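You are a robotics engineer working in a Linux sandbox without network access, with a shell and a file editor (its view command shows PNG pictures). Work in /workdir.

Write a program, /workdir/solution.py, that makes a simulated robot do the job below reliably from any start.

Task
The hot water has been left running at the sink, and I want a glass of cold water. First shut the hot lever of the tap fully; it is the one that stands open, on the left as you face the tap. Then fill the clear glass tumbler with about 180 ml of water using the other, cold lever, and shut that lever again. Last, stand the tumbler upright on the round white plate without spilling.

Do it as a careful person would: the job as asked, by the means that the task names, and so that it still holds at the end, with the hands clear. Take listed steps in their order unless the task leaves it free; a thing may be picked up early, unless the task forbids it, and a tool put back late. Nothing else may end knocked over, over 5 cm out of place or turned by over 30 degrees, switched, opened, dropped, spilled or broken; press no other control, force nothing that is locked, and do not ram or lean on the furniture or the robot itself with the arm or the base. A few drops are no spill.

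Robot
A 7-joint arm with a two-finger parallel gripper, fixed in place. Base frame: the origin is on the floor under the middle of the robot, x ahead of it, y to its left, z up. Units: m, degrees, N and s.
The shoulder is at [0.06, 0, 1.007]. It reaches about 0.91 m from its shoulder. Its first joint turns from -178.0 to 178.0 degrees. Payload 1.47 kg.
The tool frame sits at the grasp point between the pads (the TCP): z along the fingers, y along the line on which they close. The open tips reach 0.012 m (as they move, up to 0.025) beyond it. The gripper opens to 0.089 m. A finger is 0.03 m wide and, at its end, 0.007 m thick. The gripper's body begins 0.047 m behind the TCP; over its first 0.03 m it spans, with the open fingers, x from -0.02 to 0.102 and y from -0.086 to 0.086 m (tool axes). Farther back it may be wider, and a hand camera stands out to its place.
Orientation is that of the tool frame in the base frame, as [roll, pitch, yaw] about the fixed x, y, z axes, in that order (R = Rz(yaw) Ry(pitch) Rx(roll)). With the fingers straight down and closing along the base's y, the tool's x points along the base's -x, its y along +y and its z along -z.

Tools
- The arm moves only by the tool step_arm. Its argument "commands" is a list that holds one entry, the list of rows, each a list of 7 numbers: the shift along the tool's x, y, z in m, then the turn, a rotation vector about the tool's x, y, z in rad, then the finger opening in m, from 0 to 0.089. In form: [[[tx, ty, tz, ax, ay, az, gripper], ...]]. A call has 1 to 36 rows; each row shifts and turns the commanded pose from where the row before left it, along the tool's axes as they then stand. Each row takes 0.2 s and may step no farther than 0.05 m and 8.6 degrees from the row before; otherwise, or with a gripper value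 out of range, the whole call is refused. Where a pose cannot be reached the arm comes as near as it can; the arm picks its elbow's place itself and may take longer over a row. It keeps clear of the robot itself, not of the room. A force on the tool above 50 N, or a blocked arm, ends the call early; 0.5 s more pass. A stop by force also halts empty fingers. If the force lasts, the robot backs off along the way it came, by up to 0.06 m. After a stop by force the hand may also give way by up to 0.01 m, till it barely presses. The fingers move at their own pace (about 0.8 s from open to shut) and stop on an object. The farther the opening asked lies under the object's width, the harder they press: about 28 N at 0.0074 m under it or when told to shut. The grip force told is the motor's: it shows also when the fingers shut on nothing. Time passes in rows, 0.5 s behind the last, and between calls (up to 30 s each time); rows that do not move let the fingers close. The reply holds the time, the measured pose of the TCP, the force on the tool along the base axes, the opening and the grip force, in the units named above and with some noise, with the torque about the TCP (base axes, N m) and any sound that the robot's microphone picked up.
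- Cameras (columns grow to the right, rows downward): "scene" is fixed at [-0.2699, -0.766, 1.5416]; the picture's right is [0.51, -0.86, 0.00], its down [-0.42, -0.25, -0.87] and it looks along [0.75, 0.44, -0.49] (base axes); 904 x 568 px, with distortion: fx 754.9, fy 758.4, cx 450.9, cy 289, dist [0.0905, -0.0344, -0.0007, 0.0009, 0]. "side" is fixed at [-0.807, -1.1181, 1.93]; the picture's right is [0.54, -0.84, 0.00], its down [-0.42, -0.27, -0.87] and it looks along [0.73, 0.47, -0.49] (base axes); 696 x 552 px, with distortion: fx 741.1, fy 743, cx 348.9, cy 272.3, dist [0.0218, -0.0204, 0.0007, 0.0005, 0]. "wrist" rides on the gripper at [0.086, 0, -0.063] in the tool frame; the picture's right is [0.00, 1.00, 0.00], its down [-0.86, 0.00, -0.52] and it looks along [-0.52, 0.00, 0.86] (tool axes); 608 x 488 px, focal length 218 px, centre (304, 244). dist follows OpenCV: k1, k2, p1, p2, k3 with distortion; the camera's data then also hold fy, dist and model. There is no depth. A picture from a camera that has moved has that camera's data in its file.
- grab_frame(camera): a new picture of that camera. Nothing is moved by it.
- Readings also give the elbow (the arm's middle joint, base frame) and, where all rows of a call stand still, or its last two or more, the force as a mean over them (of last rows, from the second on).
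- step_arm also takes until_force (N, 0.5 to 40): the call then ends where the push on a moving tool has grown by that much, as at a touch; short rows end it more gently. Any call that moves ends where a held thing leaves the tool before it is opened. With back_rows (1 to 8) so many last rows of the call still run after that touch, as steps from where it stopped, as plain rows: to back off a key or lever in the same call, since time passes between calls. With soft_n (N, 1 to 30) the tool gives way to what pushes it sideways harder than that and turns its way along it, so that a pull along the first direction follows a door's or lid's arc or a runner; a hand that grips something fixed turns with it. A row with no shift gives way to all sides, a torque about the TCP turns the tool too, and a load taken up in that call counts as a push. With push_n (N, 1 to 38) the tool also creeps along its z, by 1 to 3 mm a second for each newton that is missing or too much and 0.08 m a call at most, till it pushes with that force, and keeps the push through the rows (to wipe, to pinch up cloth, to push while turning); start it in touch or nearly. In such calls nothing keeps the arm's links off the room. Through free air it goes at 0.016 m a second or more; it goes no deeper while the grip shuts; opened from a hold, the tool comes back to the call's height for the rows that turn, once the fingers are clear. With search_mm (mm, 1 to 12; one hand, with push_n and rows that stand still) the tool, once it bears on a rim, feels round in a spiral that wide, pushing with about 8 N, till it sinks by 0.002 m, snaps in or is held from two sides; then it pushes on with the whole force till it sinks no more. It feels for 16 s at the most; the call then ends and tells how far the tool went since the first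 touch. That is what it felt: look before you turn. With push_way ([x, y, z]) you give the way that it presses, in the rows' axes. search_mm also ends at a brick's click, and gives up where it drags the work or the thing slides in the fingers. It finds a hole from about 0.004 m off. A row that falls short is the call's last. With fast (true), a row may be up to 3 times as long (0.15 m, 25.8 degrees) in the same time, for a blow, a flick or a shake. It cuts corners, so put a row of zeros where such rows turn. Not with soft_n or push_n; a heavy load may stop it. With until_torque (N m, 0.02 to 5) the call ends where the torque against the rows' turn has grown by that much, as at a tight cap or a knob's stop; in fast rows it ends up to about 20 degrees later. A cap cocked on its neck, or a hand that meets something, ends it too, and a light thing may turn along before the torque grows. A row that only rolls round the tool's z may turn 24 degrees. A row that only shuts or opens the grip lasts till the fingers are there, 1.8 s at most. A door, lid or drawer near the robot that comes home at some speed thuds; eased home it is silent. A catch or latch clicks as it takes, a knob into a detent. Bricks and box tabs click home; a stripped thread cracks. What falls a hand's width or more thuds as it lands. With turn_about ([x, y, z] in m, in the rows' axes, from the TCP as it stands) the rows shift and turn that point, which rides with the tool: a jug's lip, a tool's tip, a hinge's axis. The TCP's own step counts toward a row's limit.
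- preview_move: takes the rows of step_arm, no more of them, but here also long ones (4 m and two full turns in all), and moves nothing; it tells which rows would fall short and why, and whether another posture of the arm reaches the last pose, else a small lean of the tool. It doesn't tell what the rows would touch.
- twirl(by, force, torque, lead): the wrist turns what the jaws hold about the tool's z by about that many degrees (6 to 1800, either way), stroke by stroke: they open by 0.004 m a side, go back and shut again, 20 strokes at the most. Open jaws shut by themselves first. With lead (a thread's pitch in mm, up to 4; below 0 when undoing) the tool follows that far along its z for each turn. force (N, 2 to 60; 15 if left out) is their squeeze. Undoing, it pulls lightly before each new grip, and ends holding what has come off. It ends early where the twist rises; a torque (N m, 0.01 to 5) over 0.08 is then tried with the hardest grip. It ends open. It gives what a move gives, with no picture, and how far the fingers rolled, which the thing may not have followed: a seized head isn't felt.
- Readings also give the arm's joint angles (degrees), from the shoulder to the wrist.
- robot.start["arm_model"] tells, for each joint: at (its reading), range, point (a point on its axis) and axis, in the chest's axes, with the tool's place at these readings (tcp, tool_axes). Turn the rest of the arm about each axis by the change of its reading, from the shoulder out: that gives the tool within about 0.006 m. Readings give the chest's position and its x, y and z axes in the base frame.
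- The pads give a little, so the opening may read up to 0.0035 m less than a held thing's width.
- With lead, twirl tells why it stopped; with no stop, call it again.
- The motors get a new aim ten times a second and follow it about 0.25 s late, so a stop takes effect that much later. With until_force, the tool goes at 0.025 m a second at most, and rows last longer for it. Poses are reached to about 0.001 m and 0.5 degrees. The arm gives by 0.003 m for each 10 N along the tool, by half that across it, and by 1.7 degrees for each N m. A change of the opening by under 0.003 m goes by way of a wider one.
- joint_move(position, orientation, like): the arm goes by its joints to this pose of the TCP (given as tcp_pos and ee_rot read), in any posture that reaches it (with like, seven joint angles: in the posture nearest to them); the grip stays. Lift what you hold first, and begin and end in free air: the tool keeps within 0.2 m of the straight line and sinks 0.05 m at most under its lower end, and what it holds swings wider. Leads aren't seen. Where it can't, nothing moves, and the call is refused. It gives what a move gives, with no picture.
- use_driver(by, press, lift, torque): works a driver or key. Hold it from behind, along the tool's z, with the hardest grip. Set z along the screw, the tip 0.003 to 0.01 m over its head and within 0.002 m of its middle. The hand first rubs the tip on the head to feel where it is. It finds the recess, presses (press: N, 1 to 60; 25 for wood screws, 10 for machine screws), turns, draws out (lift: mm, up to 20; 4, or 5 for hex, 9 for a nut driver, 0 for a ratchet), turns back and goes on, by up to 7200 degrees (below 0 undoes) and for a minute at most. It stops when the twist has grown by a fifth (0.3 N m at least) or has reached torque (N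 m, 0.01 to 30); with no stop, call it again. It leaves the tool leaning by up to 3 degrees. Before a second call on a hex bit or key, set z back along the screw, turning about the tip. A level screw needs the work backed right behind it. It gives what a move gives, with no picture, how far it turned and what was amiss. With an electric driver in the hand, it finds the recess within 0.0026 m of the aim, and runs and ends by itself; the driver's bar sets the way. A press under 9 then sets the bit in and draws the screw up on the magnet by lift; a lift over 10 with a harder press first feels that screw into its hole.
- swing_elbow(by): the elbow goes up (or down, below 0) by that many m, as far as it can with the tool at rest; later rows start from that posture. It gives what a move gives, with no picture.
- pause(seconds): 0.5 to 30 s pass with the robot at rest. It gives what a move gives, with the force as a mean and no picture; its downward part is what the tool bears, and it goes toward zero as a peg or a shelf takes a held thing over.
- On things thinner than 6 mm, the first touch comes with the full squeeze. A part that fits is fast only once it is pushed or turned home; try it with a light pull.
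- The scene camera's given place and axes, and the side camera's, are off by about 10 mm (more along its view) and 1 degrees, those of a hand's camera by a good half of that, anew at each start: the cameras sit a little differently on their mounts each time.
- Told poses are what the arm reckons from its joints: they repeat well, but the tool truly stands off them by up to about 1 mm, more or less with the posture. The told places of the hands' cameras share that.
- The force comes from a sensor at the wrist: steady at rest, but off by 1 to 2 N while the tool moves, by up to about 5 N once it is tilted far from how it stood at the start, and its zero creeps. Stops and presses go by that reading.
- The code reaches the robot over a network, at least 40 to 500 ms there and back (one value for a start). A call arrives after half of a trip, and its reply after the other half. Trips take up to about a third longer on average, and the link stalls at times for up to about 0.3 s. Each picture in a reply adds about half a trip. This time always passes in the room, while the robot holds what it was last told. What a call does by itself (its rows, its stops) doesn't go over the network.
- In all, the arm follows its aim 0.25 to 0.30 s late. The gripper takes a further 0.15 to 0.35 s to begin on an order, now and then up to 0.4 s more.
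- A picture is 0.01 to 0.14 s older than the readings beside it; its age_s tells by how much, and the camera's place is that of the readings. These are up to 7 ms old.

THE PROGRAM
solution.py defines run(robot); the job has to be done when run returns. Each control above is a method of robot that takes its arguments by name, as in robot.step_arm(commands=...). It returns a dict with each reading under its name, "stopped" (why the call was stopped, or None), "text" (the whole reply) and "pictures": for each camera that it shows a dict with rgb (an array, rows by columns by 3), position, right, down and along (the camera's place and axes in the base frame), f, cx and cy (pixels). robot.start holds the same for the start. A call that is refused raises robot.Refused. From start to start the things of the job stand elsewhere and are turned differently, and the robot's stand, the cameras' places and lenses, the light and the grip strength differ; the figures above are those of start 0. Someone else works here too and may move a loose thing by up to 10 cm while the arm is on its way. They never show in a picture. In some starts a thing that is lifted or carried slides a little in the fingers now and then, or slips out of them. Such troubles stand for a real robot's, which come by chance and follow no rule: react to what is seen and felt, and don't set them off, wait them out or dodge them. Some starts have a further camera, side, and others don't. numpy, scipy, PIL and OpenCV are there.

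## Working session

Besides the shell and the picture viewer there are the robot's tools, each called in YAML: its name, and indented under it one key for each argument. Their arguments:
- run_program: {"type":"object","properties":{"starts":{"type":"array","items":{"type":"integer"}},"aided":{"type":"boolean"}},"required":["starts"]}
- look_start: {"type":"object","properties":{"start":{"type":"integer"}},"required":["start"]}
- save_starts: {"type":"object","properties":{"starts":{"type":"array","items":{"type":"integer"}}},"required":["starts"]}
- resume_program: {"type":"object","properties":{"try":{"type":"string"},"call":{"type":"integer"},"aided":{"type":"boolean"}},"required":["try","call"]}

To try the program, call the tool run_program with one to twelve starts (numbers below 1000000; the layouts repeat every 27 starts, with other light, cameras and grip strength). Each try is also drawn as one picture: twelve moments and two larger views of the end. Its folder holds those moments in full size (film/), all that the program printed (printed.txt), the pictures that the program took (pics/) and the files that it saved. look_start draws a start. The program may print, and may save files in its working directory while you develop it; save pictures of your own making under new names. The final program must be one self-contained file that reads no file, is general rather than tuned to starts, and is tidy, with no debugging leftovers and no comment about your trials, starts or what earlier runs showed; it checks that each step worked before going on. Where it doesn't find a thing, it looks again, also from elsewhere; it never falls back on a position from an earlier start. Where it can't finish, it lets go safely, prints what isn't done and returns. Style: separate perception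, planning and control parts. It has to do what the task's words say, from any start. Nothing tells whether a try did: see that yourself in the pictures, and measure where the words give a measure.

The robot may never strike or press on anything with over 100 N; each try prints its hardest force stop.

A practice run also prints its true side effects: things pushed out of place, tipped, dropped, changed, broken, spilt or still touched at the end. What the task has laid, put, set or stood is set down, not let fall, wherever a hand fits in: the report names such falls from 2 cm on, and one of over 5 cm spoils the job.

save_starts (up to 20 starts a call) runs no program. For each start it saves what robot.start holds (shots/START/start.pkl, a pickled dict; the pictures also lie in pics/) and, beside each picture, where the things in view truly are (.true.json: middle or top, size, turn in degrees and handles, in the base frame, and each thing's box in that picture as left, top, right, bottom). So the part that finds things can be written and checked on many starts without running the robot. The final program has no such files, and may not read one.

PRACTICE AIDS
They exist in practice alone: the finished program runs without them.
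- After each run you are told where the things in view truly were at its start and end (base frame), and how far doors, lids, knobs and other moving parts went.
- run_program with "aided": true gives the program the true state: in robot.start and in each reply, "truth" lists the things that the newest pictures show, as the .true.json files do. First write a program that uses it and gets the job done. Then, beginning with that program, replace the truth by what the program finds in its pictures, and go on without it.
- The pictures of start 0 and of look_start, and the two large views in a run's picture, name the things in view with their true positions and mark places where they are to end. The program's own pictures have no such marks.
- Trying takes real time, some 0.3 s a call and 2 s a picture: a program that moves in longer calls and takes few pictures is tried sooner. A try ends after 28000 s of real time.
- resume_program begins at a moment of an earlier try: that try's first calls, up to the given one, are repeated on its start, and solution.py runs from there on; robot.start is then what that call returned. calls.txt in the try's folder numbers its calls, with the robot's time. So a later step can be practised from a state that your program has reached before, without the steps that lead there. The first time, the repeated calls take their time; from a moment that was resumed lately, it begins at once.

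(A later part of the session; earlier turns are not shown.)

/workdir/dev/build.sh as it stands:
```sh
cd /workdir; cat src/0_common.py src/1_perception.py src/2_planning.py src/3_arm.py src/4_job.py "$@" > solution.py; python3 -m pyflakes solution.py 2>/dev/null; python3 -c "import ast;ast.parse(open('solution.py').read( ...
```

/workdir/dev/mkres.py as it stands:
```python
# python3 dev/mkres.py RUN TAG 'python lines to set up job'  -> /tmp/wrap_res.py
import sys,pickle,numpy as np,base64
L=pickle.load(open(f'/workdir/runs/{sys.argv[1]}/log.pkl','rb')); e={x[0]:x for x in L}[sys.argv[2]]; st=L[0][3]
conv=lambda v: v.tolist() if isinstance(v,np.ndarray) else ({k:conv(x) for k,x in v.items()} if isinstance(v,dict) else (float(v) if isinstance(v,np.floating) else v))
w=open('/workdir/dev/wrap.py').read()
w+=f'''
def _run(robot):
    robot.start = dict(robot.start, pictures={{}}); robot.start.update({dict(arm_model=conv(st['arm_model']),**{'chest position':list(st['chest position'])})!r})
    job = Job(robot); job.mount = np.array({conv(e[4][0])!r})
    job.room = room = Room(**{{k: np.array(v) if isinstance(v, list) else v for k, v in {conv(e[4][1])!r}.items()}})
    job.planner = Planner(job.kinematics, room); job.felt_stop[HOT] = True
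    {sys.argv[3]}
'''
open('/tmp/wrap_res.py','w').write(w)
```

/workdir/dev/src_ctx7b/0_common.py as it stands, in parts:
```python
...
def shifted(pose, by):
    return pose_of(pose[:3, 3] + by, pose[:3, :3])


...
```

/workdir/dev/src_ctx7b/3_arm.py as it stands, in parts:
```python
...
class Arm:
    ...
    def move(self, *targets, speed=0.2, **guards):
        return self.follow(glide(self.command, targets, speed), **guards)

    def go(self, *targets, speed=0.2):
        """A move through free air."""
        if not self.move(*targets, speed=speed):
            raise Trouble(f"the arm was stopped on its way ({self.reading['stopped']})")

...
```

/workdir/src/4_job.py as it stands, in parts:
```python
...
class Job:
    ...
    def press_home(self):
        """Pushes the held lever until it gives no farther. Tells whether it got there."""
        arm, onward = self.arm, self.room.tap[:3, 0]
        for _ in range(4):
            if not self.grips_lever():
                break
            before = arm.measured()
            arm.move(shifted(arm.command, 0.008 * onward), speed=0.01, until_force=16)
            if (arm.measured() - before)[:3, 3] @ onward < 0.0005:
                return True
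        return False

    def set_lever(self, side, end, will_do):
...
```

resume_program:
  try: "018_start228"
  call: 22
  aided: true

```text
start 228: the program ran to its end; ended at 63 s after 13 calls; force stops 0; side effects: none; picture: runs/019_start228/film.png
truly, at the start (base frame, m): hot tap middle [0.819, 0.023, 0.977], turned to 60.0 degrees (shut 0.0, open 85.0); tumbler middle [0.49, 0.39, 0.96], turned 0.0 degrees; plate top [0.712, 0.427, 0.92], turned 93.0 degrees; twin lever tap spout middle [0.752, -0.041, 1.141], turned to 0.0 degrees (shut 0.0, open 60.0)
truly, at the end (base frame, m): hot tap middle [0.837, 0.023, 0.987], turned to 0.0 degrees (shut 0.0, open 85.0); tumbler middle [0.49, 0.39, 0.96], turned 0.0 degrees; plate top [0.712, 0.427, 0.92], turned 93.0 degrees; twin lever tap spout middle [0.752, -0.041, 1.141], turned to 0.0 degrees (shut 0.0, open 60.0); left sink stopper middle [0.831, 0.237, 0.93], turned -90.0 degrees; cold tap middle [0.837, -0.105, 0.987], turned to 0.0 degrees (shut 0.0, open 85.0); side plate middle [0.712, 0.427, 0.924], turned 93.0 degrees
truly, parts that move: hot tap turns from 0 (shut) to 85 (open) degrees: 60 at the start, 0 to 60 on the way, 0 at the end; twin lever tap spout turns from 0 (shut) to 60 (open) degrees: 0 at the start, 0 to 0 on the way, 0 at the end; cold tap turns from 0 (shut) to 85 (open) degrees: 0 at the start, 0 to 0 on the way, 0 at the end
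after stroke [('hot tap', 0.0)] [-0.0133  0.0709  1.0207] [-0.0133  0.0709  1.0207] [-0.2, 0.4, 0.3] [-0.35, 0.09, 0.09] 0.0132 27.5
    stopped 54.1 stopped in row 5: the force on the tool changed by as much as was asked; the commanded pose now lies on the row's line, as far along as the tool got [-1.8, 0.3, 0.7] [-134  -45  126   86    9   18   27]
press [('hot tap', 0.2)] [-0.0132  0.0709  1.0208] [-0.0132  0.0709  1.0208] [-1.8, 0.3, 0.7] [0.01, 0.12, 0.0] 0.0132 27.6
plain 2 [('hot tap', 0.2)] [-0.0132  0.0709  1.0208] [-0.0112  0.0709  1.0208] [-6.9, 0.3, 1.0] [-0.05, 0.19, -0.05] 0.0132 27.5
plain 4 [('hot tap', -0.0)] [-0.013   0.0709  1.0209] [-0.0092  0.0709  1.0208] [-16.5, 0.9, 1.8] [-0.1, 0.19, -0.03] 0.0132 28.3
open [('hot tap', 0.0)] [-0.013   0.0709  1.0209] [-0.0092  0.0709  1.0208] [-0.5, 0.1, 0.4] [0.04, -0.03, 0.04] 0.0396 0.1
away [('hot tap', 0.0)] [-0.1044  0.1595  1.1174] [-0.1065  0.1601  1.1196] [-0.6, 0.0, -0.1] [0.02, -0.06, 0.05] 0.0396 0.1
cpu 0.1168143559999999 time 62.6
```

```bash
cd /workdir; python3 dev/mkres.py 018_start228 5_read_lever '
    arm = job.arm; arm.opening = SHUT; side = HOT
    def say(w):
        r = robot.r.grab_frame(camera="wrist"); print(w, [(t["name"], t.get("now")) for t in r["truth"] if "hot" in t["name"]], room.local(arm.measured()[:3, 3]), room.local(arm.command[:3, 3]), gap(arm.command, arm.measured()), arm.reading["ft_force"], arm.reading["ft_torque"], arm.width(), arm.reading["grip_force"])
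    say("gripped")
    stroke = lever_stroke(room, side, 60.5, -12, (20, 34, -10), 34)
    print(gap(stroke[0], arm.command), room.local(stroke[0][:3, 3]))
    along_axis = room.tap[:3, 1]
    aside = (arm.command - stroke[0])[:3, 3] @ along_axis * along_axis
    P = [shifted(pose, aside) for pose in stroke[1:]]
    for i in range(0, 33, 4):
        ok = arm.follow(P[i:i + 4], until_force=20); say(i + 4)
        if not ok: break
'; sh dev/build.sh /tmp/wrap_res.py
```

```text
(no output)
```

resume_program:
  try: "018_start228"
  call: 21
  aided: true

```text
start 228: the program ran to its end; ended at 59 s after 17 calls; force stops 1, the hardest at 50 N; side effects: sink tap hot is still touched; picture: runs/020_start228/film.png
truly, at the start (base frame, m): hot tap middle [0.819, 0.023, 0.977], turned to 60.0 degrees (shut 0.0, open 85.0); tumbler middle [0.49, 0.39, 0.96], turned 0.0 degrees; plate top [0.712, 0.427, 0.92], turned 93.0 degrees; twin lever tap spout middle [0.752, -0.041, 1.141], turned to 0.0 degrees (shut 0.0, open 60.0)
truly, at the end (base frame, m): hot tap middle [0.837, 0.023, 0.987], turned to -0.0 degrees (shut 0.0, open 85.0); tumbler middle [0.49, 0.39, 0.96], turned 0.0 degrees; plate top [0.712, 0.427, 0.92], turned 93.0 degrees; cold tap middle [0.837, -0.105, 0.987], turned to 0.0 degrees (shut 0.0, open 85.0); twin lever tap spout middle [0.752, -0.041, 1.141], turned to 0.0 degrees (shut 0.0, open 60.0); left sink stopper middle [0.831, 0.237, 0.93], turned -90.0 degrees; side plate middle [0.712, 0.427, 0.924], turned 93.0 degrees
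truly, parts that move: hot tap turns from 0 (shut) to 85 (open) degrees: 60 at the start, -0 to 60 on the way, -0 at the end; twin lever tap spout turns from 0 (shut) to 60 (open) degrees: 0 at the start, 0 to 0 on the way, 0 at the end; cold tap turns from 0 (shut) to 85 (open) degrees: 0 at the start, 0 to 0 on the way, 0 at the end
gripped [('hot tap', 60.0)] [-0.0579  0.0685  0.9978] [-0.0579  0.0685  0.9978] (np.float64(0.0), np.float64(0.0)) [-2.2, -2.7, 0.2] [0.08, -0.06, -0.09] 0.0132 28.7
(np.float64(0.003612078179733275), np.float64(0.27891988488379216)) [-0.0574  0.072   0.9985]
4 [('hot tap', 59.3)] [-0.0573  0.0689  0.9985] [-0.0518  0.0685  1.0069] (np.float64(0.01002526126714083), np.float64(1.9464673765094727)) [-12.4, -4.6, -6.1] [0.28, 0.37, 0.48] 0.0132 27.6
8 [('hot tap', 44.6)] [-0.0486  0.0694  1.0084] [-0.0449  0.0685  1.0143] (np.float64(0.0070102643311504235), np.float64(1.2103510098778754)) [-9.8, -1.8, -4.1] [0.04, 0.24, 0.0] 0.0132 28.5
12 [('hot tap', 30.8)] [-0.0405  0.0702  1.0144] [-0.037   0.0685  1.0206] (np.float64(0.00730885551832174), np.float64(1.2168238867317842)) [-8.7, -0.7, -4.8] [-0.19, 0.27, -0.12] 0.0132 28.2
16 [('hot tap', 20.8)] [-0.0333  0.0712  1.0177] [-0.0283  0.0685  1.0256] (np.float64(0.009784894608404426), np.float64(1.5924260708477573)) [-12.2, 0.0, -5.7] [-0.09, 0.48, -0.18] 0.0132 27.6
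20 [('hot tap', 11.4)] [-0.0243  0.0713  1.0202] [-0.0188  0.0685  1.0293] (np.float64(0.010937990487992176), np.float64(1.9392221752961472)) [-13.4, 0.0, -6.7] [-0.19, 0.54, -0.23] 0.0132 27.9
24 [('hot tap', 1.9)] [-0.0146  0.071   1.0214] [-0.0089  0.0685  1.0314] (np.float64(0.011751180120751336), np.float64(2.0676387459893686)) [-14.7, -0.1, -7.8] [-0.26, 0.57, -0.17] 0.0132 27.9
28 [('hot tap', -0.0)] [-0.0084  0.07    1.0234] [0.0012 0.0685 1.032 ] (np.float64(0.012920723441939891), np.float64(2.060072735217013)) [-27.4, -1.3, -5.6] [0.35, 0.4, -0.13] 0.0132 27.9
    stopped 58.3 stopped in row 3: the force on the tool passed its limit at 50 N (the readings are from after the stop); the commanded pose is now the measured one [-4.0, -0.7, 2.0] [-135  -46  126   86    8   16   27]
32 [('hot tap', -0.0)] [-0.0065  0.0692  1.0243] [-0.0065  0.0692  1.0243] (np.float64(0.0), np.float64(0.0)) [-4.0, -0.7, 2.0] [0.19, 0.07, -0.05] 0.0128 28.0
cpu 0.19006821500000004 time 58.3
```

```bash
cd /workdir; python3 - <<'E'
p='src/4_job.py'; s=open(p).read()
s=s.replace('''        """Pushes the held lever until it gives no farther. Tells whether it got there."""
''','''        """Pushes the held lever until it gives no farther. Tells whether it got there.

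        The hand yields after a stop by force, so it leans on the lever once more to let go.
        """
''')
s=s.replace('''@ onward < 0.0005:
                return True
''','''@ onward < 0.0005:
                arm.move(shifted(arm.command, 0.004 * onward), speed=0.01)
                return True
''')
open(p,'w').write(s)
E
cd dev; for n in 100 103 107; do timeout 250 python3 fake.py $n 2>&1 | tail -3; done; cd ..; sh dev/build.sh dev/wrap.py; rm -rf dev/src_ctx8; cp -r src dev/src_ctx8; awk 'length>100' src/*
```

```text
    if a<-3: new=s.cmd; stop='force'; assert until_force
                                             ^^^^^^^^^^^
AssertionError
    if a<-3: new=s.cmd; stop='force'; assert until_force
                                             ^^^^^^^^^^^
AssertionError
    if a<-3: new=s.cmd; stop='force'; assert until_force
                                             ^^^^^^^^^^^
AssertionError
```

```bash
cd /workdir/dev; grep -n "a<-3" -B6 -A4 fake.py
```

```text
31-                foot=apply(new,s.held); g=s.room.ground(foot)
32-                if foot[2]<g[2]-.0005: new=shifted(new,g-foot); foot=g; stop='force'; assert until_force
33-                s.room.glass=foot
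34-                if np.linalg.norm((foot-s.room.outlet())[:2])<.038: s.vol+=.2*.75*s.lev[COLD]
35-            if s.onlever:
36-                x,_,z=s.room.local(new[:3,3]); a=np.degrees(np.arctan2(-x,z-LEVER_AXIS_HEIGHT))
37:                if a<-3: new=s.cmd; stop='force'; assert until_force
38-                s.lev[s.onlever]=max(a,0)
39-            q,miss=s.K.inverse(new[None],s.q[None],6); s.note('-jerk',-np.abs(q[0]-s.q).max()/100); s.q=q[0]; s.cmd=new; s.note('-miss',-miss[0]); s.check()
40-            if r[6]!=s.open:
41-                s.open=s.w=r[6]; s.held=s.onlever=None; p=new[:3,3]
```

```bash
cd /workdir/dev; sed -i "s/if a<-3: new=s.cmd; stop='force'; assert until_force/if a<-3 and until_force: new=s.cmd; stop='force'/" fake.py; (for n in 100 103; do timeout 250 python3 fake.py $n 2>&1 | tail -2; done) & (for n in 107 111; do timeout 250 python3 fake.py $n 2>&1 | tail -2; done); wait
```

```text
100 0.3 0.6 0.1 0.8 2.9 0.9 1.5 0.6 1.4 2.4 1.1 1.0 | t 318 calls 127 pics 35 cpu 11 vol 178 {'-jerk': (-0.147, 37), '-miss': (-0.0, 318), 'arm': (0.02, 173), 'fing': (0.034, 54), 'stand': (0.045, 3), 'elb': (0.089, 26), 'lim': (0.032, 224)}
107 J1.2 0.7 0.1 0.3 J2.7 1.0 1.2 0.6 1.3 J2.3 0.5 0.6 | t 310 calls 129 pics 34 cpu 13 vol 178 {'arm': (0.02, 169), 'fing': (0.034, 52), 'stand': (0.05, 7), 'elb': (0.074, 75), 'lim': (0.262, 169), '-jerk': (-0.129, 17), '-miss': (-0.0, 310)}
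103 J1.1 0.5 0.2 J1.2 2.0 0.6 1.3 0.7 J2.1 2.3 0.5 0.7 | t 321 calls 129 pics 35 cpu 12 vol 178 {'arm': (0.02, 174), 'fing': (0.034, 53), 'stand': (0.023, 224), 'elb': (0.098, 77), 'lim': (0.283, 128), '-jerk': (-0.115, 98), '-miss': (-0.0, 320)}
111 0.4 0.7 0.1 0.4 J3.1 1.0 1.7 0.6 1.3 J2.1 J1.5 0.8 | t 312 calls 128 pics 34 cpu 13 vol 178 {'-jerk': (-0.125, 11), '-miss': (-0.0, 312), 'arm': (0.02, 170), 'fing': (0.034, 53), 'stand': (0.038, 220), 'elb': (0.08, 76), 'lim': (0.055, 77)}
```

run_program:
  starts: [239,270,272,274,276,278,280,282,285,287,288,291]
  aided: true

```text
start 239: the program ran to its end; ended at 316 s after 156 calls; force stops 0; side effects: none; picture: runs/021_start239/film.png
truly, at the start (base frame, m): hot tap middle [0.819, -0.027, 0.977], turned to 60.0 degrees (shut 0.0, open 85.0); tumbler middle [0.49, 0.34, 0.96], turned 0.0 degrees; plate top [0.711, 0.448, 0.92], turned -171.0 degrees
truly, at the end (base frame, m): hot tap middle [0.837, -0.027, 0.987], turned to 0.0 degrees (shut 0.0, open 85.0); tumbler middle [0.71, 0.449, 0.966], turned -33.0 degrees; plate top [0.711, 0.448, 0.92], turned -171.0 degrees; side plate middle [0.711, 0.448, 0.924], turned -171.0 degrees; table lamp middle [0.545, 0.705, 1.049], turned 0.0 degrees; lamp switch middle [0.545, 0.672, 0.945], slid to -0.0 (shut 0.0, open 0.003); left sink stopper middle [0.862, 0.157, 0.93], turned -90.0 degrees
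truly, parts that move: hot tap turns from 0 (shut) to 85 (open) degrees: 60 at the start, 0 to 60 on the way, 0 at the end; twin lever tap spout turns from 0 (shut) to 60 (open) degrees: 0 at the start, 0 to 0 on the way, -0 at the end; cold tap turns from 0 (shut) to 85 (open) degrees: 0 at the start, 0 to 26.3 on the way, -0 at the end; lamp switch slides from 0 (shut) to 3 (open) mm: -0 at the start, -0 to -0 on the way, -0 at the end
s on the row's line, as far along as the tool got [-0.4, -0.5, 0.7] [-54  63  68  67 -24  31 -28]
    stopped 242.1 stopped in row 5: the force on the tool changed by as much as was asked; the commanded pose now lies on the row's line, as far along as the tool got [-0.8, 0.5, 2.1] [-54  63  68  67 -24  31 -29]
    press_home (array([ 0.0084, -0.0713,  1.0329]), 0.0137)
    jump (True, array([-80,  25, 118,  97, -29,  81,  28]), array([-79,  26, 117,  97, -30,  82,  29]))
    reach ((-0.02, 8), 1.35, True)
26_read_lever 258.3 [-106   24  144  128  -83   55   93] [('hot ', 0.0, None), ('tumb', [0.49, 0.341, 0.96], 0)]
    find_plate [0.7098 0.4495 0.914 ]
    find_lever -1.0
The glass holds about 182 ml.
    reach ((np.float64(23.38983860226155), -30), 0.81, False)
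27_close_in 270.5 [-106   33  153  151 -115   34  114] [('hot ', 0.0, None), ('tumb', [0.49, 0.341, 0.96], 0)]
    find_plate [0.7102 0.4493 0.914 ]
    find_glass [0.4893 0.3426 0.914 ]
28_close_in 273.6 [-101   20  147  150 -132   36  136] [('hot ', 0.0, None), ('tumb', [0.49, 0.341, 0.96], 0)]
    find_plate [0.7107 0.4496 0.914 ]
    find_glass [0.4894 0.3426 0.914 ]
29_close_in 278.5 [ -96    6  138  138 -139   30  145] [('hot ', 0.0, None), ('tumb', [0.49, 0.341, 0.96], 0)]
    find_plate [0.7104 0.4495 0.914 ]
30_check_hold 283.2 [ -96    8  138  137 -137   29  142] [('hot ', 0.0, None), ('tumb', [0.489, 0.342, 0.972], 0)]
    find_plate [0.7102 0.4497 0.914 ]
    check_hold (0.0004, 0.0787, 0.1)
31_check_hold 289.8 [-100  -13  137  116 -122   20  140] [('hot ', 0.0, None), ('tumb', [0.574, 0.384, 0.988], 0)]
    find_plate [0.7105 0.4496 0.914 ]
    check_hold (0.0001, 0.0787, 0.2)
32_check_hold 296.2 [-109  -32  138   94  -94   15  123] [('hot ', 0.0, None), ('tumb', [0.66, 0.425, 0.991], 0)]
    find_plate [0.7101 0.449  0.914 ]
    check_hold (0.0002, 0.0787, 0.2)
33_check_hold 300.9 [-118  -42  146   80  -75   19  107] [('hot ', 0.0, None), ('tumb', [0.71, 0.449, 0.991], 0)]
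    find_plate None
    check_hold (0.0004, 0.0787, 0.2)
    stopped 305.8 stopped in row 18: the force on the tool changed by as much as was asked; the commanded pose now lies on the row's line, as far along as the tool got [-0.1, 0.4, -2.9] [-117  -44  143   80  -77   17  112]
    lower 0.0
34_see_it_stand 313.4 [-103  -26  140   96  -79   25  108] [('hot ', 0.0, None), ('tumb', [0.71, 0.449, 0.966], 0)]
    find_plate [0.7099 0.4486 0.914 ]
    find_glass [0.7101 0.4498 0.92  ]
Done.
cpu 26.700161106 time 315.5

start 270: the program ran to its end; ended at 388 s after 175 calls; force stops 0; side effects: none; picture: runs/021_start270/film.png
truly, at the start (base frame, m): hot tap middle [0.454, -0.634, 0.977], turned to 60.0 degrees (shut 0.0, open 85.0); tumbler middle [0.481, -0.141, 0.96], turned -45.0 degrees; plate top [0.777, -0.302, 0.92], turned 91.0 degrees; twin lever tap spout middle [0.362, -0.631, 1.141], turned to 0.0 degrees (shut 0.0, open 60.0)
truly, at the end (base frame, m): hot tap middle [0.467, -0.646, 0.987], turned to -0.0 degrees (shut 0.0, open 85.0); tumbler middle [0.778, -0.304, 0.966], turned -81.0 degrees; plate top [0.777, -0.302, 0.92], turned 91.0 degrees; side plate middle [0.777, -0.302, 0.924], turned 91.0 degrees; table lamp middle [0.778, 0.078, 1.049], turned -45.0 degrees; lamp switch middle [0.754, 0.055, 0.945], slid to -0.0 (shut 0.0, open 0.003); left sink stopper middle [0.492, -0.613, 0.93], turned -135.0 degrees
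truly, parts that move: hot tap turns from 0 (shut) to 85 (open) degrees: 60 at the start, -0 to 60 on the way, -0 at the end; twin lever tap spout turns from 0 (shut) to 60 (open) degrees: 0 at the start, 0 to 0 on the way, 0 at the end; cold tap turns from 0 (shut) to 85 (open) degrees: 0 at the start, 0 to 23.9 on the way, -0 at the end; lamp switch slides from 0 (shut) to 3 (open) mm: -0 at the start, -0 to -0 on the way, -0 at the end
53  -1  47  57  57 -71]
    stopped 302.7 stopped in row 5: the force on the tool changed by as much as was asked; the commanded pose now lies on the row's line, as far along as the tool got [-2.5, 6.2, 0.8] [-76  53  -2  47  57  57 -71]
    press_home (array([ 0.0038, -0.071 ,  1.0334]), 0.013)
    reach ((-0.02, -8), 0.5, False)
27_read_lever 321.9 [-95 -53  53 142  16  20  28] [('hot ', -0.0, None), ('tumb', [0.483, -0.14, 0.96], 0)]
    find_plate [ 0.7764 -0.3023  0.914 ]
    find_lever -0.5
The glass holds about 179 ml.
    reach ((np.float64(86.654575883445), 30), 0.68, False)
28_close_in 336.3 [ -49  -10  -12  133   65   88 -125] [('hot ', -0.0, None), ('tumb', [0.483, -0.14, 0.96], 0)]
    find_plate [ 0.7768 -0.3033  0.914 ]
    find_glass [ 0.4838 -0.1405  0.914 ]
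29_close_in 339.6 [ -47   -3  -11  138   69   82 -135] [('hot ', -0.0, None), ('tumb', [0.483, -0.14, 0.96], 0)]
    find_plate [ 0.7762 -0.3033  0.914 ]
    find_glass [ 0.4837 -0.1406  0.914 ]
30_close_in 344.7 [ -42   -3   -6  138   76   75 -133] [('hot ', -0.0, None), ('tumb', [0.483, -0.14, 0.96], 0)]
    find_plate None
31_check_hold 349.5 [ -42   -5   -6  138   75   76 -131] [('hot ', -0.0, None), ('tumb', [0.484, -0.14, 0.972], 0)]
    find_plate None
    check_hold (0.0006, 0.0785, 1.0)
32_check_hold 356.0 [ -38    5   -3  127   86   64 -128] [('hot ', -0.0, None), ('tumb', [0.568, -0.187, 0.972], 0)]
    find_plate [ 0.7773 -0.3032  0.914 ]
    check_hold (0.0005, 0.0785, 1.0)
33_check_hold 362.6 [ -38   14    3  112   91   52 -121] [('hot ', -0.0, None), ('tumb', [0.652, -0.233, 0.991], 0)]
    find_plate [ 0.7772 -0.3031  0.914 ]
    check_hold (0.0008, 0.0785, 0.6)
34_check_hold 369.0 [ -33   27    3   94   95   39 -115] [('hot ', -0.0, None), ('tumb', [0.736, -0.279, 0.99], 0)]
    find_plate None
    check_hold (0.0008, 0.0785, 0.6)
35_check_hold 373.4 [ -30   35    3   83   95   32 -112] [('hot ', -0.0, None), ('tumb', [0.778, -0.304, 0.992], 1)]
    find_plate None
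    check_hold (0.0007, 0.0785, 0.9)
    stopped 378.3 stopped in row 18: the force on the tool changed by as much as was asked; the commanded pose now lies on the row's line, as far along as the tool got [0.0, -0.1, -1.7] [ -31   37    3   83   98   32 -116]
    lower -0.0003
36_see_it_stand 386.1 [ -35   19    1   99   93   38 -111] [('hot ', -0.0, None), ('tumb', [0.778, -0.304, 0.966], 0)]
    find_plate [ 0.7766 -0.3031  0.914 ]
    find_glass [ 0.7797 -0.305   0.92  ]
Done.
cpu 29.475474281 time 388.3

start 272: the program ran to its end; ended at 352 s after 164 calls; force stops 0; side effects: none; picture: runs/021_start272/film.png
truly, at the start (base frame, m): hot tap middle [0.819, -0.077, 0.977], turned to 60.0 degrees (shut 0.0, open 85.0); tumbler middle [0.49, 0.29, 0.96], turned 0.0 degrees; plate top [0.731, 0.367, 0.92], turned 90.0 degrees; twin lever tap spout middle [0.752, -0.141, 1.141], turned to 0.0 degrees (shut 0.0, open 60.0)
truly, at the end (base frame, m): hot tap middle [0.837, -0.077, 0.987], turned to 0.0 degrees (shut 0.0, open 85.0); tumbler middle [0.731, 0.366, 0.966], turned 26.0 degrees; plate top [0.731, 0.367, 0.92], turned 90.0 degrees; side plate middle [0.731, 0.367, 0.924], turned 90.0 degrees; table lamp middle [0.545, 0.655, 1.049], turned 0.0 degrees; lamp switch middle [0.545, 0.622, 0.945], slid to -0.0 (shut 0.0, open 0.003); left sink stopper middle [0.831, 0.07, 0.93], turned -90.0 degrees
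truly, parts that move: hot tap turns from 0 (shut) to 85 (open) degrees: 60 at the start, 0 to 60 on the way, 0 at the end; twin lever tap spout turns from 0 (shut) to 60 (open) degrees: 0 at the start, 0 to 0 on the way, 0 at the end; cold tap turns from 0 (shut) to 85 (open) degrees: 0 at the start, 0 to 23.5 on the way, 0 at the end; lamp switch slides from 0 (shut) to 3 (open) mm: -0 at the start, -0 to -0 on the way, -0 at the end
3 0.914 ]
    reach ((10, 34, 0), 2.01, False)
    stopped 270.2 stopped in row 16: the force on the tool changed by as much as was asked; the commanded pose now lies on the row's line, as far along as the tool got [0.7, -1.3, -2.6] [121 -75 -96  65 -63  35  -5]
    stopped 272.1 stopped in row 5: the force on the tool changed by as much as was asked; the commanded pose now lies on the row's line, as far along as the tool got [0.5, -1.0, -3.3] [121 -75 -96  65 -63  35  -5]
    press_home (array([ 0.0072, -0.0714,  1.0299]), 0.0128)
    reach ((-0.02, 8), 0.64, False)
28_read_lever 290.4 [ 51 -25 -25 131 -78  43  87] [('hot ', 0.0, None), ('tumb', [0.491, 0.292, 0.96], 0)]
    find_plate [0.7303 0.3664 0.914 ]
    find_lever -0.5
The glass holds about 180 ml.
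    reach ((np.float64(-11.035640770764466), -30), 0.65, False)
29_close_in 304.5 [ 60 -14   7 137 -78  68 119] [('hot ', 0.0, None), ('tumb', [0.491, 0.292, 0.96], 0)]
    find_plate [0.7308 0.3674 0.914 ]
    find_glass [0.4918 0.2921 0.914 ]
30_close_in 307.9 [ 57  -5   6 140 -86  64 132] [('hot ', 0.0, None), ('tumb', [0.491, 0.292, 0.96], 0)]
    find_plate [0.7303 0.3672 0.914 ]
    find_glass [0.491 0.292 0.914]
31_close_in 313.1 [ 52  -1   2 136 -93  58 132] [('hot ', 0.0, None), ('tumb', [0.491, 0.292, 0.96], 0)]
    find_plate [0.7301 0.3667 0.914 ]
32_check_hold 318.0 [ 52  -2   2 136 -92  58 129] [('hot ', 0.0, None), ('tumb', [0.491, 0.292, 0.971], 0)]
    find_plate [0.73   0.3665 0.914 ]
    check_hold (0.0014, 0.0779, 0.8)
33_check_hold 324.8 [ 46   9  -2 121 -98  48 126] [('hot ', 0.0, None), ('tumb', [0.581, 0.319, 0.983], 1)]
    find_plate [0.7311 0.3667 0.914 ]
    check_hold (0.0018, 0.0773, 0.7)
34_check_hold 331.4 [ 44  22  -8 102 -98  37 119] [('hot ', 0.0, None), ('tumb', [0.671, 0.347, 0.992], 1)]
    find_plate [0.7302 0.3667 0.914 ]
    check_hold (0.0018, 0.0773, 0.9)
35_check_hold 336.8 [ 40  32  -8  87 -96  30 114] [('hot ', 0.0, None), ('tumb', [0.731, 0.366, 0.992], 1)]
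    find_plate None
    check_hold (0.002, 0.0773, 0.7)
    stopped 342.0 stopped in row 19: the force on the tool changed by as much as was asked; the commanded pose now lies on the row's line, as far along as the tool got [2.5, 0.1, -4.9] [ 40  34  -8  88 -99  31 119]
    lower -0.001
36_see_it_stand 349.8 [ 45  17  -6 102 -93  37 112] [('hot ', 0.0, None), ('tumb', [0.731, 0.366, 0.966], 0)]
    find_plate [0.7304 0.3668 0.914 ]
    find_glass [0.7317 0.3656 0.92  ]
Done.
cpu 31.777746138 time 352.1

start 274: the program ran to its end; ended at 387 s after 156 calls; force stops 0; side effects: none; picture: runs/021_start274/film.png
truly, at the start (base frame, m): hot tap middle [0.769, 0.023, 0.977], turned to 60.0 degrees (shut 0.0, open 85.0); tumbler middle [0.44, 0.39, 0.96], turned 0.0 degrees; plate top [0.689, 0.401, 0.92], turned -79.0 degrees; twin lever tap spout middle [0.702, -0.041, 1.141], turned to 0.0 degrees (shut 0.0, open 60.0)
truly, at the end (base frame, m): hot tap middle [0.787, 0.023, 0.987], turned to -0.0 degrees (shut 0.0, open 85.0); tumbler middle [0.688, 0.4, 0.966], turned -42.0 degrees; plate top [0.689, 0.401, 0.92], turned -79.0 degrees; side plate middle [0.689, 0.401, 0.924], turned -79.0 degrees; twin lever tap spout middle [0.702, -0.041, 1.141], turned to -0.0 degrees (shut 0.0, open 60.0); left sink stopper middle [0.781, 0.038, 0.93], turned -90.0 degrees
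truly, parts that move: hot tap turns from 0 (shut) to 85 (open) degrees: 60 at the start, -0 to 60 on the way, -0 at the end; twin lever tap spout turns from 0 (shut) to 60 (open) degrees: 0 at the start, 0 to 0 on the way, -0 at the end; cold tap turns from 0 (shut) to 85 (open) degrees: 0 at the start, 0 to 24.6 on the way, -0 at the end; lamp switch slides from 0 (shut) to 3 (open) mm: -0 at the start, -0 to -0 on the way, -0 at the end
 [0.4385 0.3912 0.914 ]
    reach ((20, 34, 0), 1.12, False)
    stopped 291.8 stopped in row 16: the force on the tool changed by as much as was asked; the commanded pose now lies on the row's line, as far along as the tool got [-3.2, 0.9, 1.3] [ 13  34 -39  85  86  48 -79]
    stopped 293.6 stopped in row 5: the force on the tool changed by as much as was asked; the commanded pose now lies on the row's line, as far along as the tool got [-4.3, 0.7, 1.7] [ 13  34 -38  85  85  49 -79]
    press_home (array([ 0.0074, -0.0707,  1.0325]), 0.014)
    reach ((0.02, -8), 0.67, False)
26_read_lever 314.6 [-25 -14  61 114 -53  56  93] [('hot ', -0.0, None), ('tumb', [0.439, 0.389, 0.96], 0), ('cold', -0.0, None)]
    find_plate None
    find_lever -0.5
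The glass holds about 181 ml.
    reach ((np.float64(105.89515902019198), 45), 0.7, False)
27_close_in 331.8 [  24    5  -13  117   71   84 -122] [('hot ', -0.0, None), ('tumb', [0.439, 0.389, 0.96], 0)]
    find_plate None
    find_glass [0.4378 0.3908 0.914 ]
28_close_in 335.9 [  25   11  -11  121   75   79 -131] [('hot ', -0.0, None), ('tumb', [0.439, 0.389, 0.96], 0)]
    find_plate None
    find_glass [0.4378 0.3912 0.914 ]
29_close_in 341.9 [  29   11   -6  121   80   72 -129] [('hot ', -0.0, None), ('tumb', [0.439, 0.389, 0.96], 0)]
    find_plate None
30_check_hold 347.9 [  29   10   -6  121   80   72 -127] [('hot ', -0.0, None), ('tumb', [0.438, 0.389, 0.971], 0)]
    find_plate None
    check_hold (0.0011, 0.0784, 0.7)
31_check_hold 355.3 [  27   18   -7  109   84   67 -122] [('hot ', -0.0, None), ('tumb', [0.532, 0.393, 0.985], 0)]
    find_plate None
    check_hold (0.001, 0.0784, 0.9)
32_check_hold 363.3 [  28   27  -10   95   88   61 -116] [('hot ', -0.0, None), ('tumb', [0.626, 0.397, 0.991], 0)]
    find_plate None
    check_hold (0.0011, 0.0784, 0.7)
33_check_hold 369.2 [  28   35  -10   84   90   56 -111] [('hot ', -0.0, None), ('tumb', [0.688, 0.4, 0.991], 0)]
    find_plate None
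    check_hold (0.0013, 0.0784, 1.0)
    stopped 374.7 stopped in row 17: the force on the tool changed by as much as was asked; the commanded pose now lies on the row's line, as far along as the tool got [-1.0, -1.1, -1.9] [  27   37   -9   84   92   55 -114]
    lower -0.0007
34_see_it_stand 383.5 [  22   24  -11   93   85   62 -110] [('hot ', -0.0, None), ('tumb', [0.688, 0.4, 0.966], 0), ('cold', -0.0, None)]
    find_plate [0.6876 0.4019 0.914 ]
    find_glass [0.6876 0.4028 0.92  ]
Done.
cpu 28.059280278 time 386.3

start 276: the program ran to its end; ended at 324 s after 171 calls; force stops 0; side effects: none; picture: runs/021_start276/film.png
truly, at the start (base frame, m): hot tap middle [0.454, -0.563, 0.977], turned to 60.0 degrees (shut 0.0, open 85.0); tumbler middle [0.481, -0.071, 0.96], turned -45.0 degrees; plate top [0.829, -0.092, 0.92], turned -134.0 degrees
truly, at the end (base frame, m): hot tap middle [0.467, -0.576, 0.987], turned to 0.0 degrees (shut 0.0, open 85.0); tumbler middle [0.83, -0.092, 0.966], turned -4.0 degrees; plate top [0.829, -0.092, 0.92], turned -134.0 degrees; side plate middle [0.829, -0.092, 0.924], turned -134.0 degrees; table lamp middle [0.778, 0.149, 1.049], turned -45.0 degrees; lamp switch middle [0.754, 0.125, 0.945], slid to -0.0 (shut 0.0, open 0.003); bread maker warm key middle [1.095, 0.058, 1.21], slid to -0.0 (shut 0.0, open 0.002); bread maker lid middle [0.994, 0.227, 1.185], turned to -0.0 degrees (shut 0.0, open 90.0); bread maker middle [1.063, 0.203, 1.062], turned -45.0 degrees; left sink stopper middle [0.623, -0.411, 0.93], turned -135.0 degrees
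truly, parts that move: hot tap turns from 0 (shut) to 85 (open) degrees: 60 at the start, 0 to 60 on the way, 0 at the end; twin lever tap spout turns from 0 (shut) to 60 (open) degrees: 0 at the start, 0 to 0 on the way, 0 at the end; cold tap turns from 0 (shut) to 85 (open) degrees: 0 at the start, 0 to 22 on the way, 0 at the end; lamp switch slides from 0 (shut) to 3 (open) mm: -0 at the start, -0 to -0 on the way, -0 at the end; bread maker warm key slides from 0 (shut) to 2 (open) mm: -0 at the start, -0 to -0 on the way, -0 at the end; bread maker lid turns from 0 (shut) to 90 (open) degrees: -0 at the start, -0 to -0 on the way, -0 at the end
 [-51  38 -36  77  83  61 -84]
    press_home (array([ 0.0051, -0.0708,  1.0321]), 0.0128)
    jump (True, array([-10, -32, -43, 105,  -8,  83, -14]), array([-11, -32, -43, 105,  -8,  82, -14]))
    jump (True, array([ 36, -47, -42, 113, -38,  91,  31]), array([ 33, -44, -41, 113, -35,  89,  29]))
    reach ((-0.02, 8), 1.36, True)
28_read_lever 264.6 [ 11 -49 -23 147 -81  56  84] [('hot ', 0.0, None), ('tumb', [0.48, -0.07, 0.96], 0)]
    find_plate [ 0.8276 -0.0922  0.914 ]
    find_lever 1.0
The glass holds about 179 ml.
    reach ((np.float64(-9.564820558287565), -15), 0.87, False)
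29_close_in 277.0 [ 16 -31  17 151 -68  71 117] [('hot ', 0.0, None), ('tumb', [0.48, -0.07, 0.96], 0)]
    find_plate [ 0.8292 -0.0927  0.914 ]
    find_glass [ 0.4807 -0.0709  0.914 ]
30_close_in 279.7 [ 12 -22  17 155 -76  66 131] [('hot ', 0.0, None), ('tumb', [0.48, -0.07, 0.96], 0)]
    find_plate [ 0.8296 -0.0927  0.914 ]
    find_glass [ 0.4808 -0.0707  0.914 ]
31_close_in 284.2 [  6 -18  10 153 -87  60 131] [('hot ', 0.0, None), ('tumb', [0.48, -0.07, 0.96], 0)]
    find_plate [ 0.8289 -0.0922  0.914 ]
32_check_hold 288.2 [  6 -20  10 152 -86  60 129] [('hot ', 0.0, None), ('tumb', [0.48, -0.071, 0.972], 0)]
    find_plate [ 0.8285 -0.0918  0.914 ]
    check_hold (0.0011, 0.0785, 0.4)
33_check_hold 293.9 [   2   -6    5  139 -100   49  130] [('hot ', 0.0, None), ('tumb', [0.575, -0.076, 0.971], 0)]
    find_plate [ 0.8294 -0.0924  0.914 ]
    check_hold (0.0007, 0.0785, 0.3)
34_check_hold 299.9 [  -2    7    2  122 -111   37  130] [('hot ', 0.0, None), ('tumb', [0.671, -0.083, 0.981], 0)]
    find_plate [ 0.83   -0.0923  0.914 ]
    check_hold (0.0006, 0.0785, 0.2)
35_check_hold 306.0 [  -5   21    1  102 -116   24  126] [('hot ', 0.0, None), ('tumb', [0.765, -0.088, 0.992], 0)]
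    find_plate None
    check_hold (0.0008, 0.0785, 0.4)
36_check_hold 310.7 [  -8   33    1   84 -116   16  121] [('hot ', 0.0, None), ('tumb', [0.829, -0.092, 0.991], 0)]
    find_plate None
    check_hold (0.0008, 0.0785, 0.6)
    stopped 315.3 stopped in row 18: the force on the tool changed by as much as was asked; the commanded pose now lies on the row's line, as far along as the tool got [0.2, -0.4, -1.0] [  -9   35    2   84 -121   17  126]
    lower 0.0002
37_see_it_stand 322.2 [  -7   15    2  103 -114   18  120] [('hot ', 0.0, None), ('tumb', [0.83, -0.092, 0.966], 0)]
    find_plate [ 0.8287 -0.0915  0.914 ]
    find_glass [ 0.831 -0.092  0.92 ]
Done.
cpu 28.893302759 time 324.3

start 278: the program ran to its end; ended at 393 s after 182 calls; force stops 0; side effects: none; picture: runs/021_start278/film.png
truly, at the start (base frame, m): hot tap middle [0.454, -0.634, 0.977], turned to 60.0 degrees (shut 0.0, open 85.0); tumbler middle [0.481, -0.141, 0.96], turned -45.0 degrees; plate top [0.79, -0.237, 0.92], turned 80.0 degrees; twin lever tap spout middle [0.362, -0.631, 1.141], turned to 0.0 degrees (shut 0.0, open 60.0)
truly, at the end (base frame, m): hot tap middle [0.467, -0.646, 0.987], turned to 0.0 degrees (shut 0.0, open 85.0); tumbler middle [0.792, -0.237, 0.966], turned -66.0 degrees; plate top [0.79, -0.237, 0.92], turned 80.0 degrees; side plate middle [0.79, -0.237, 0.924], turned 80.0 degrees; table lamp middle [0.778, 0.078, 1.049], turned -45.0 degrees; lamp switch middle [0.754, 0.055, 0.945], slid to -0.0 (shut 0.0, open 0.003)
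truly, parts that move: hot tap turns from 0 (shut) to 85 (open) degrees: 60 at the start, 0 to 60 on the way, 0 at the end; twin lever tap spout turns from 0 (shut) to 60 (open) degrees: 0 at the start, 0 to 0 on the way, -0 at the end; cold tap turns from 0 (shut) to 85 (open) degrees: 0 at the start, 0 to 24.5 on the way, -0 at the end; lamp switch slides from 0 (shut) to 3 (open) mm: -0 at the start, -0 to -0 on the way, -0 at the end; bread maker warm key slides from 0 (shut) to 2 (open) mm: -0 at the start, -0 to -0 on the way, -0 at the end
8, 0.0784, 0.5)
    stopped 320.5 stopped in row 7: the force on the tool changed by as much as was asked; the commanded pose now lies on the row's line, as far along as the tool got [1.3, 0.6, 0.2] [  50  -41  -82  138   49   36 -114]
31_check_hold 322.0 [  49  -41  -82  138   49   35 -114] [('hot ', 0.0, None), ('tumb', [0.522, -0.154, 0.96], 0)]
    find_plate [ 0.7893 -0.2373  0.914 ]
    check_hold (0.0144, 0.0784, 0.6)
    stopped 324.6 stopped in row 4: the force on the tool changed by as much as was asked; the commanded pose now lies on the row's line, as far along as the tool got [1.3, 0.9, 0.3] [  49  -41  -82  138   49   35 -114]
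    lower -0.0017
    reach ((np.float64(86.56283013609092), 30), 0.59, False)
32_close_in 341.3 [  34  -39  -76  130   38   57 -105] [('hot ', 0.0, None), ('tumb', [0.522, -0.154, 0.96], 0)]
    find_plate [ 0.789  -0.2373  0.914 ]
    find_glass [ 0.5223 -0.1541  0.914 ]
33_close_in 344.9 [  44  -41  -88  135   40   48 -114] [('hot ', 0.0, None), ('tumb', [0.522, -0.154, 0.96], 0)]
    find_plate [ 0.789  -0.2375  0.914 ]
    find_glass [ 0.5225 -0.1544  0.914 ]
34_close_in 350.4 [  54  -41  -87  135   46   40 -114] [('hot ', 0.0, None), ('tumb', [0.522, -0.154, 0.96], 0)]
    find_plate [ 0.7896 -0.2375  0.914 ]
35_check_hold 355.8 [  52  -40  -85  135   45   41 -113] [('hot ', 0.0, None), ('tumb', [0.523, -0.154, 0.972], 0)]
    find_plate [ 0.7896 -0.2376  0.914 ]
    check_hold (0.0011, 0.0768, 0.4)
36_check_hold 362.6 [  74  -43  -95  124   50   25 -111] [('hot ', 0.0, None), ('tumb', [0.615, -0.183, 0.971], 0)]
    find_plate [ 0.7894 -0.2374  0.914 ]
    check_hold (0.0014, 0.0768, 0.4)
37_check_hold 369.7 [  94  -45 -105  108   52   13 -105] [('hot ', 0.0, None), ('tumb', [0.706, -0.211, 0.991], 0)]
    find_plate [ 0.7917 -0.2369  0.914 ]
    check_hold (0.0009, 0.0768, 0.3)
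38_check_hold 376.2 [ 116  -50 -118   90   47    5  -95] [('hot ', 0.0, None), ('tumb', [0.792, -0.237, 0.991], 0)]
    find_plate None
    check_hold (0.001, 0.0768, 0.3)
    stopped 381.6 stopped in row 18: the force on the tool changed by as much as was asked; the commanded pose now lies on the row's line, as far along as the tool got [1.5, 1.1, -2.7] [ 115  -54 -116   90   47    3  -99]
    lower -0.0007
39_see_it_stand 389.8 [  94  -40 -105  105   51    9  -96] [('hot ', 0.0, None), ('tumb', [0.792, -0.237, 0.966], 0)]
    find_plate [ 0.7891 -0.2367  0.914 ]
    find_glass [ 0.793  -0.2373  0.92  ]
Done.
cpu 33.786456327 time 392.3

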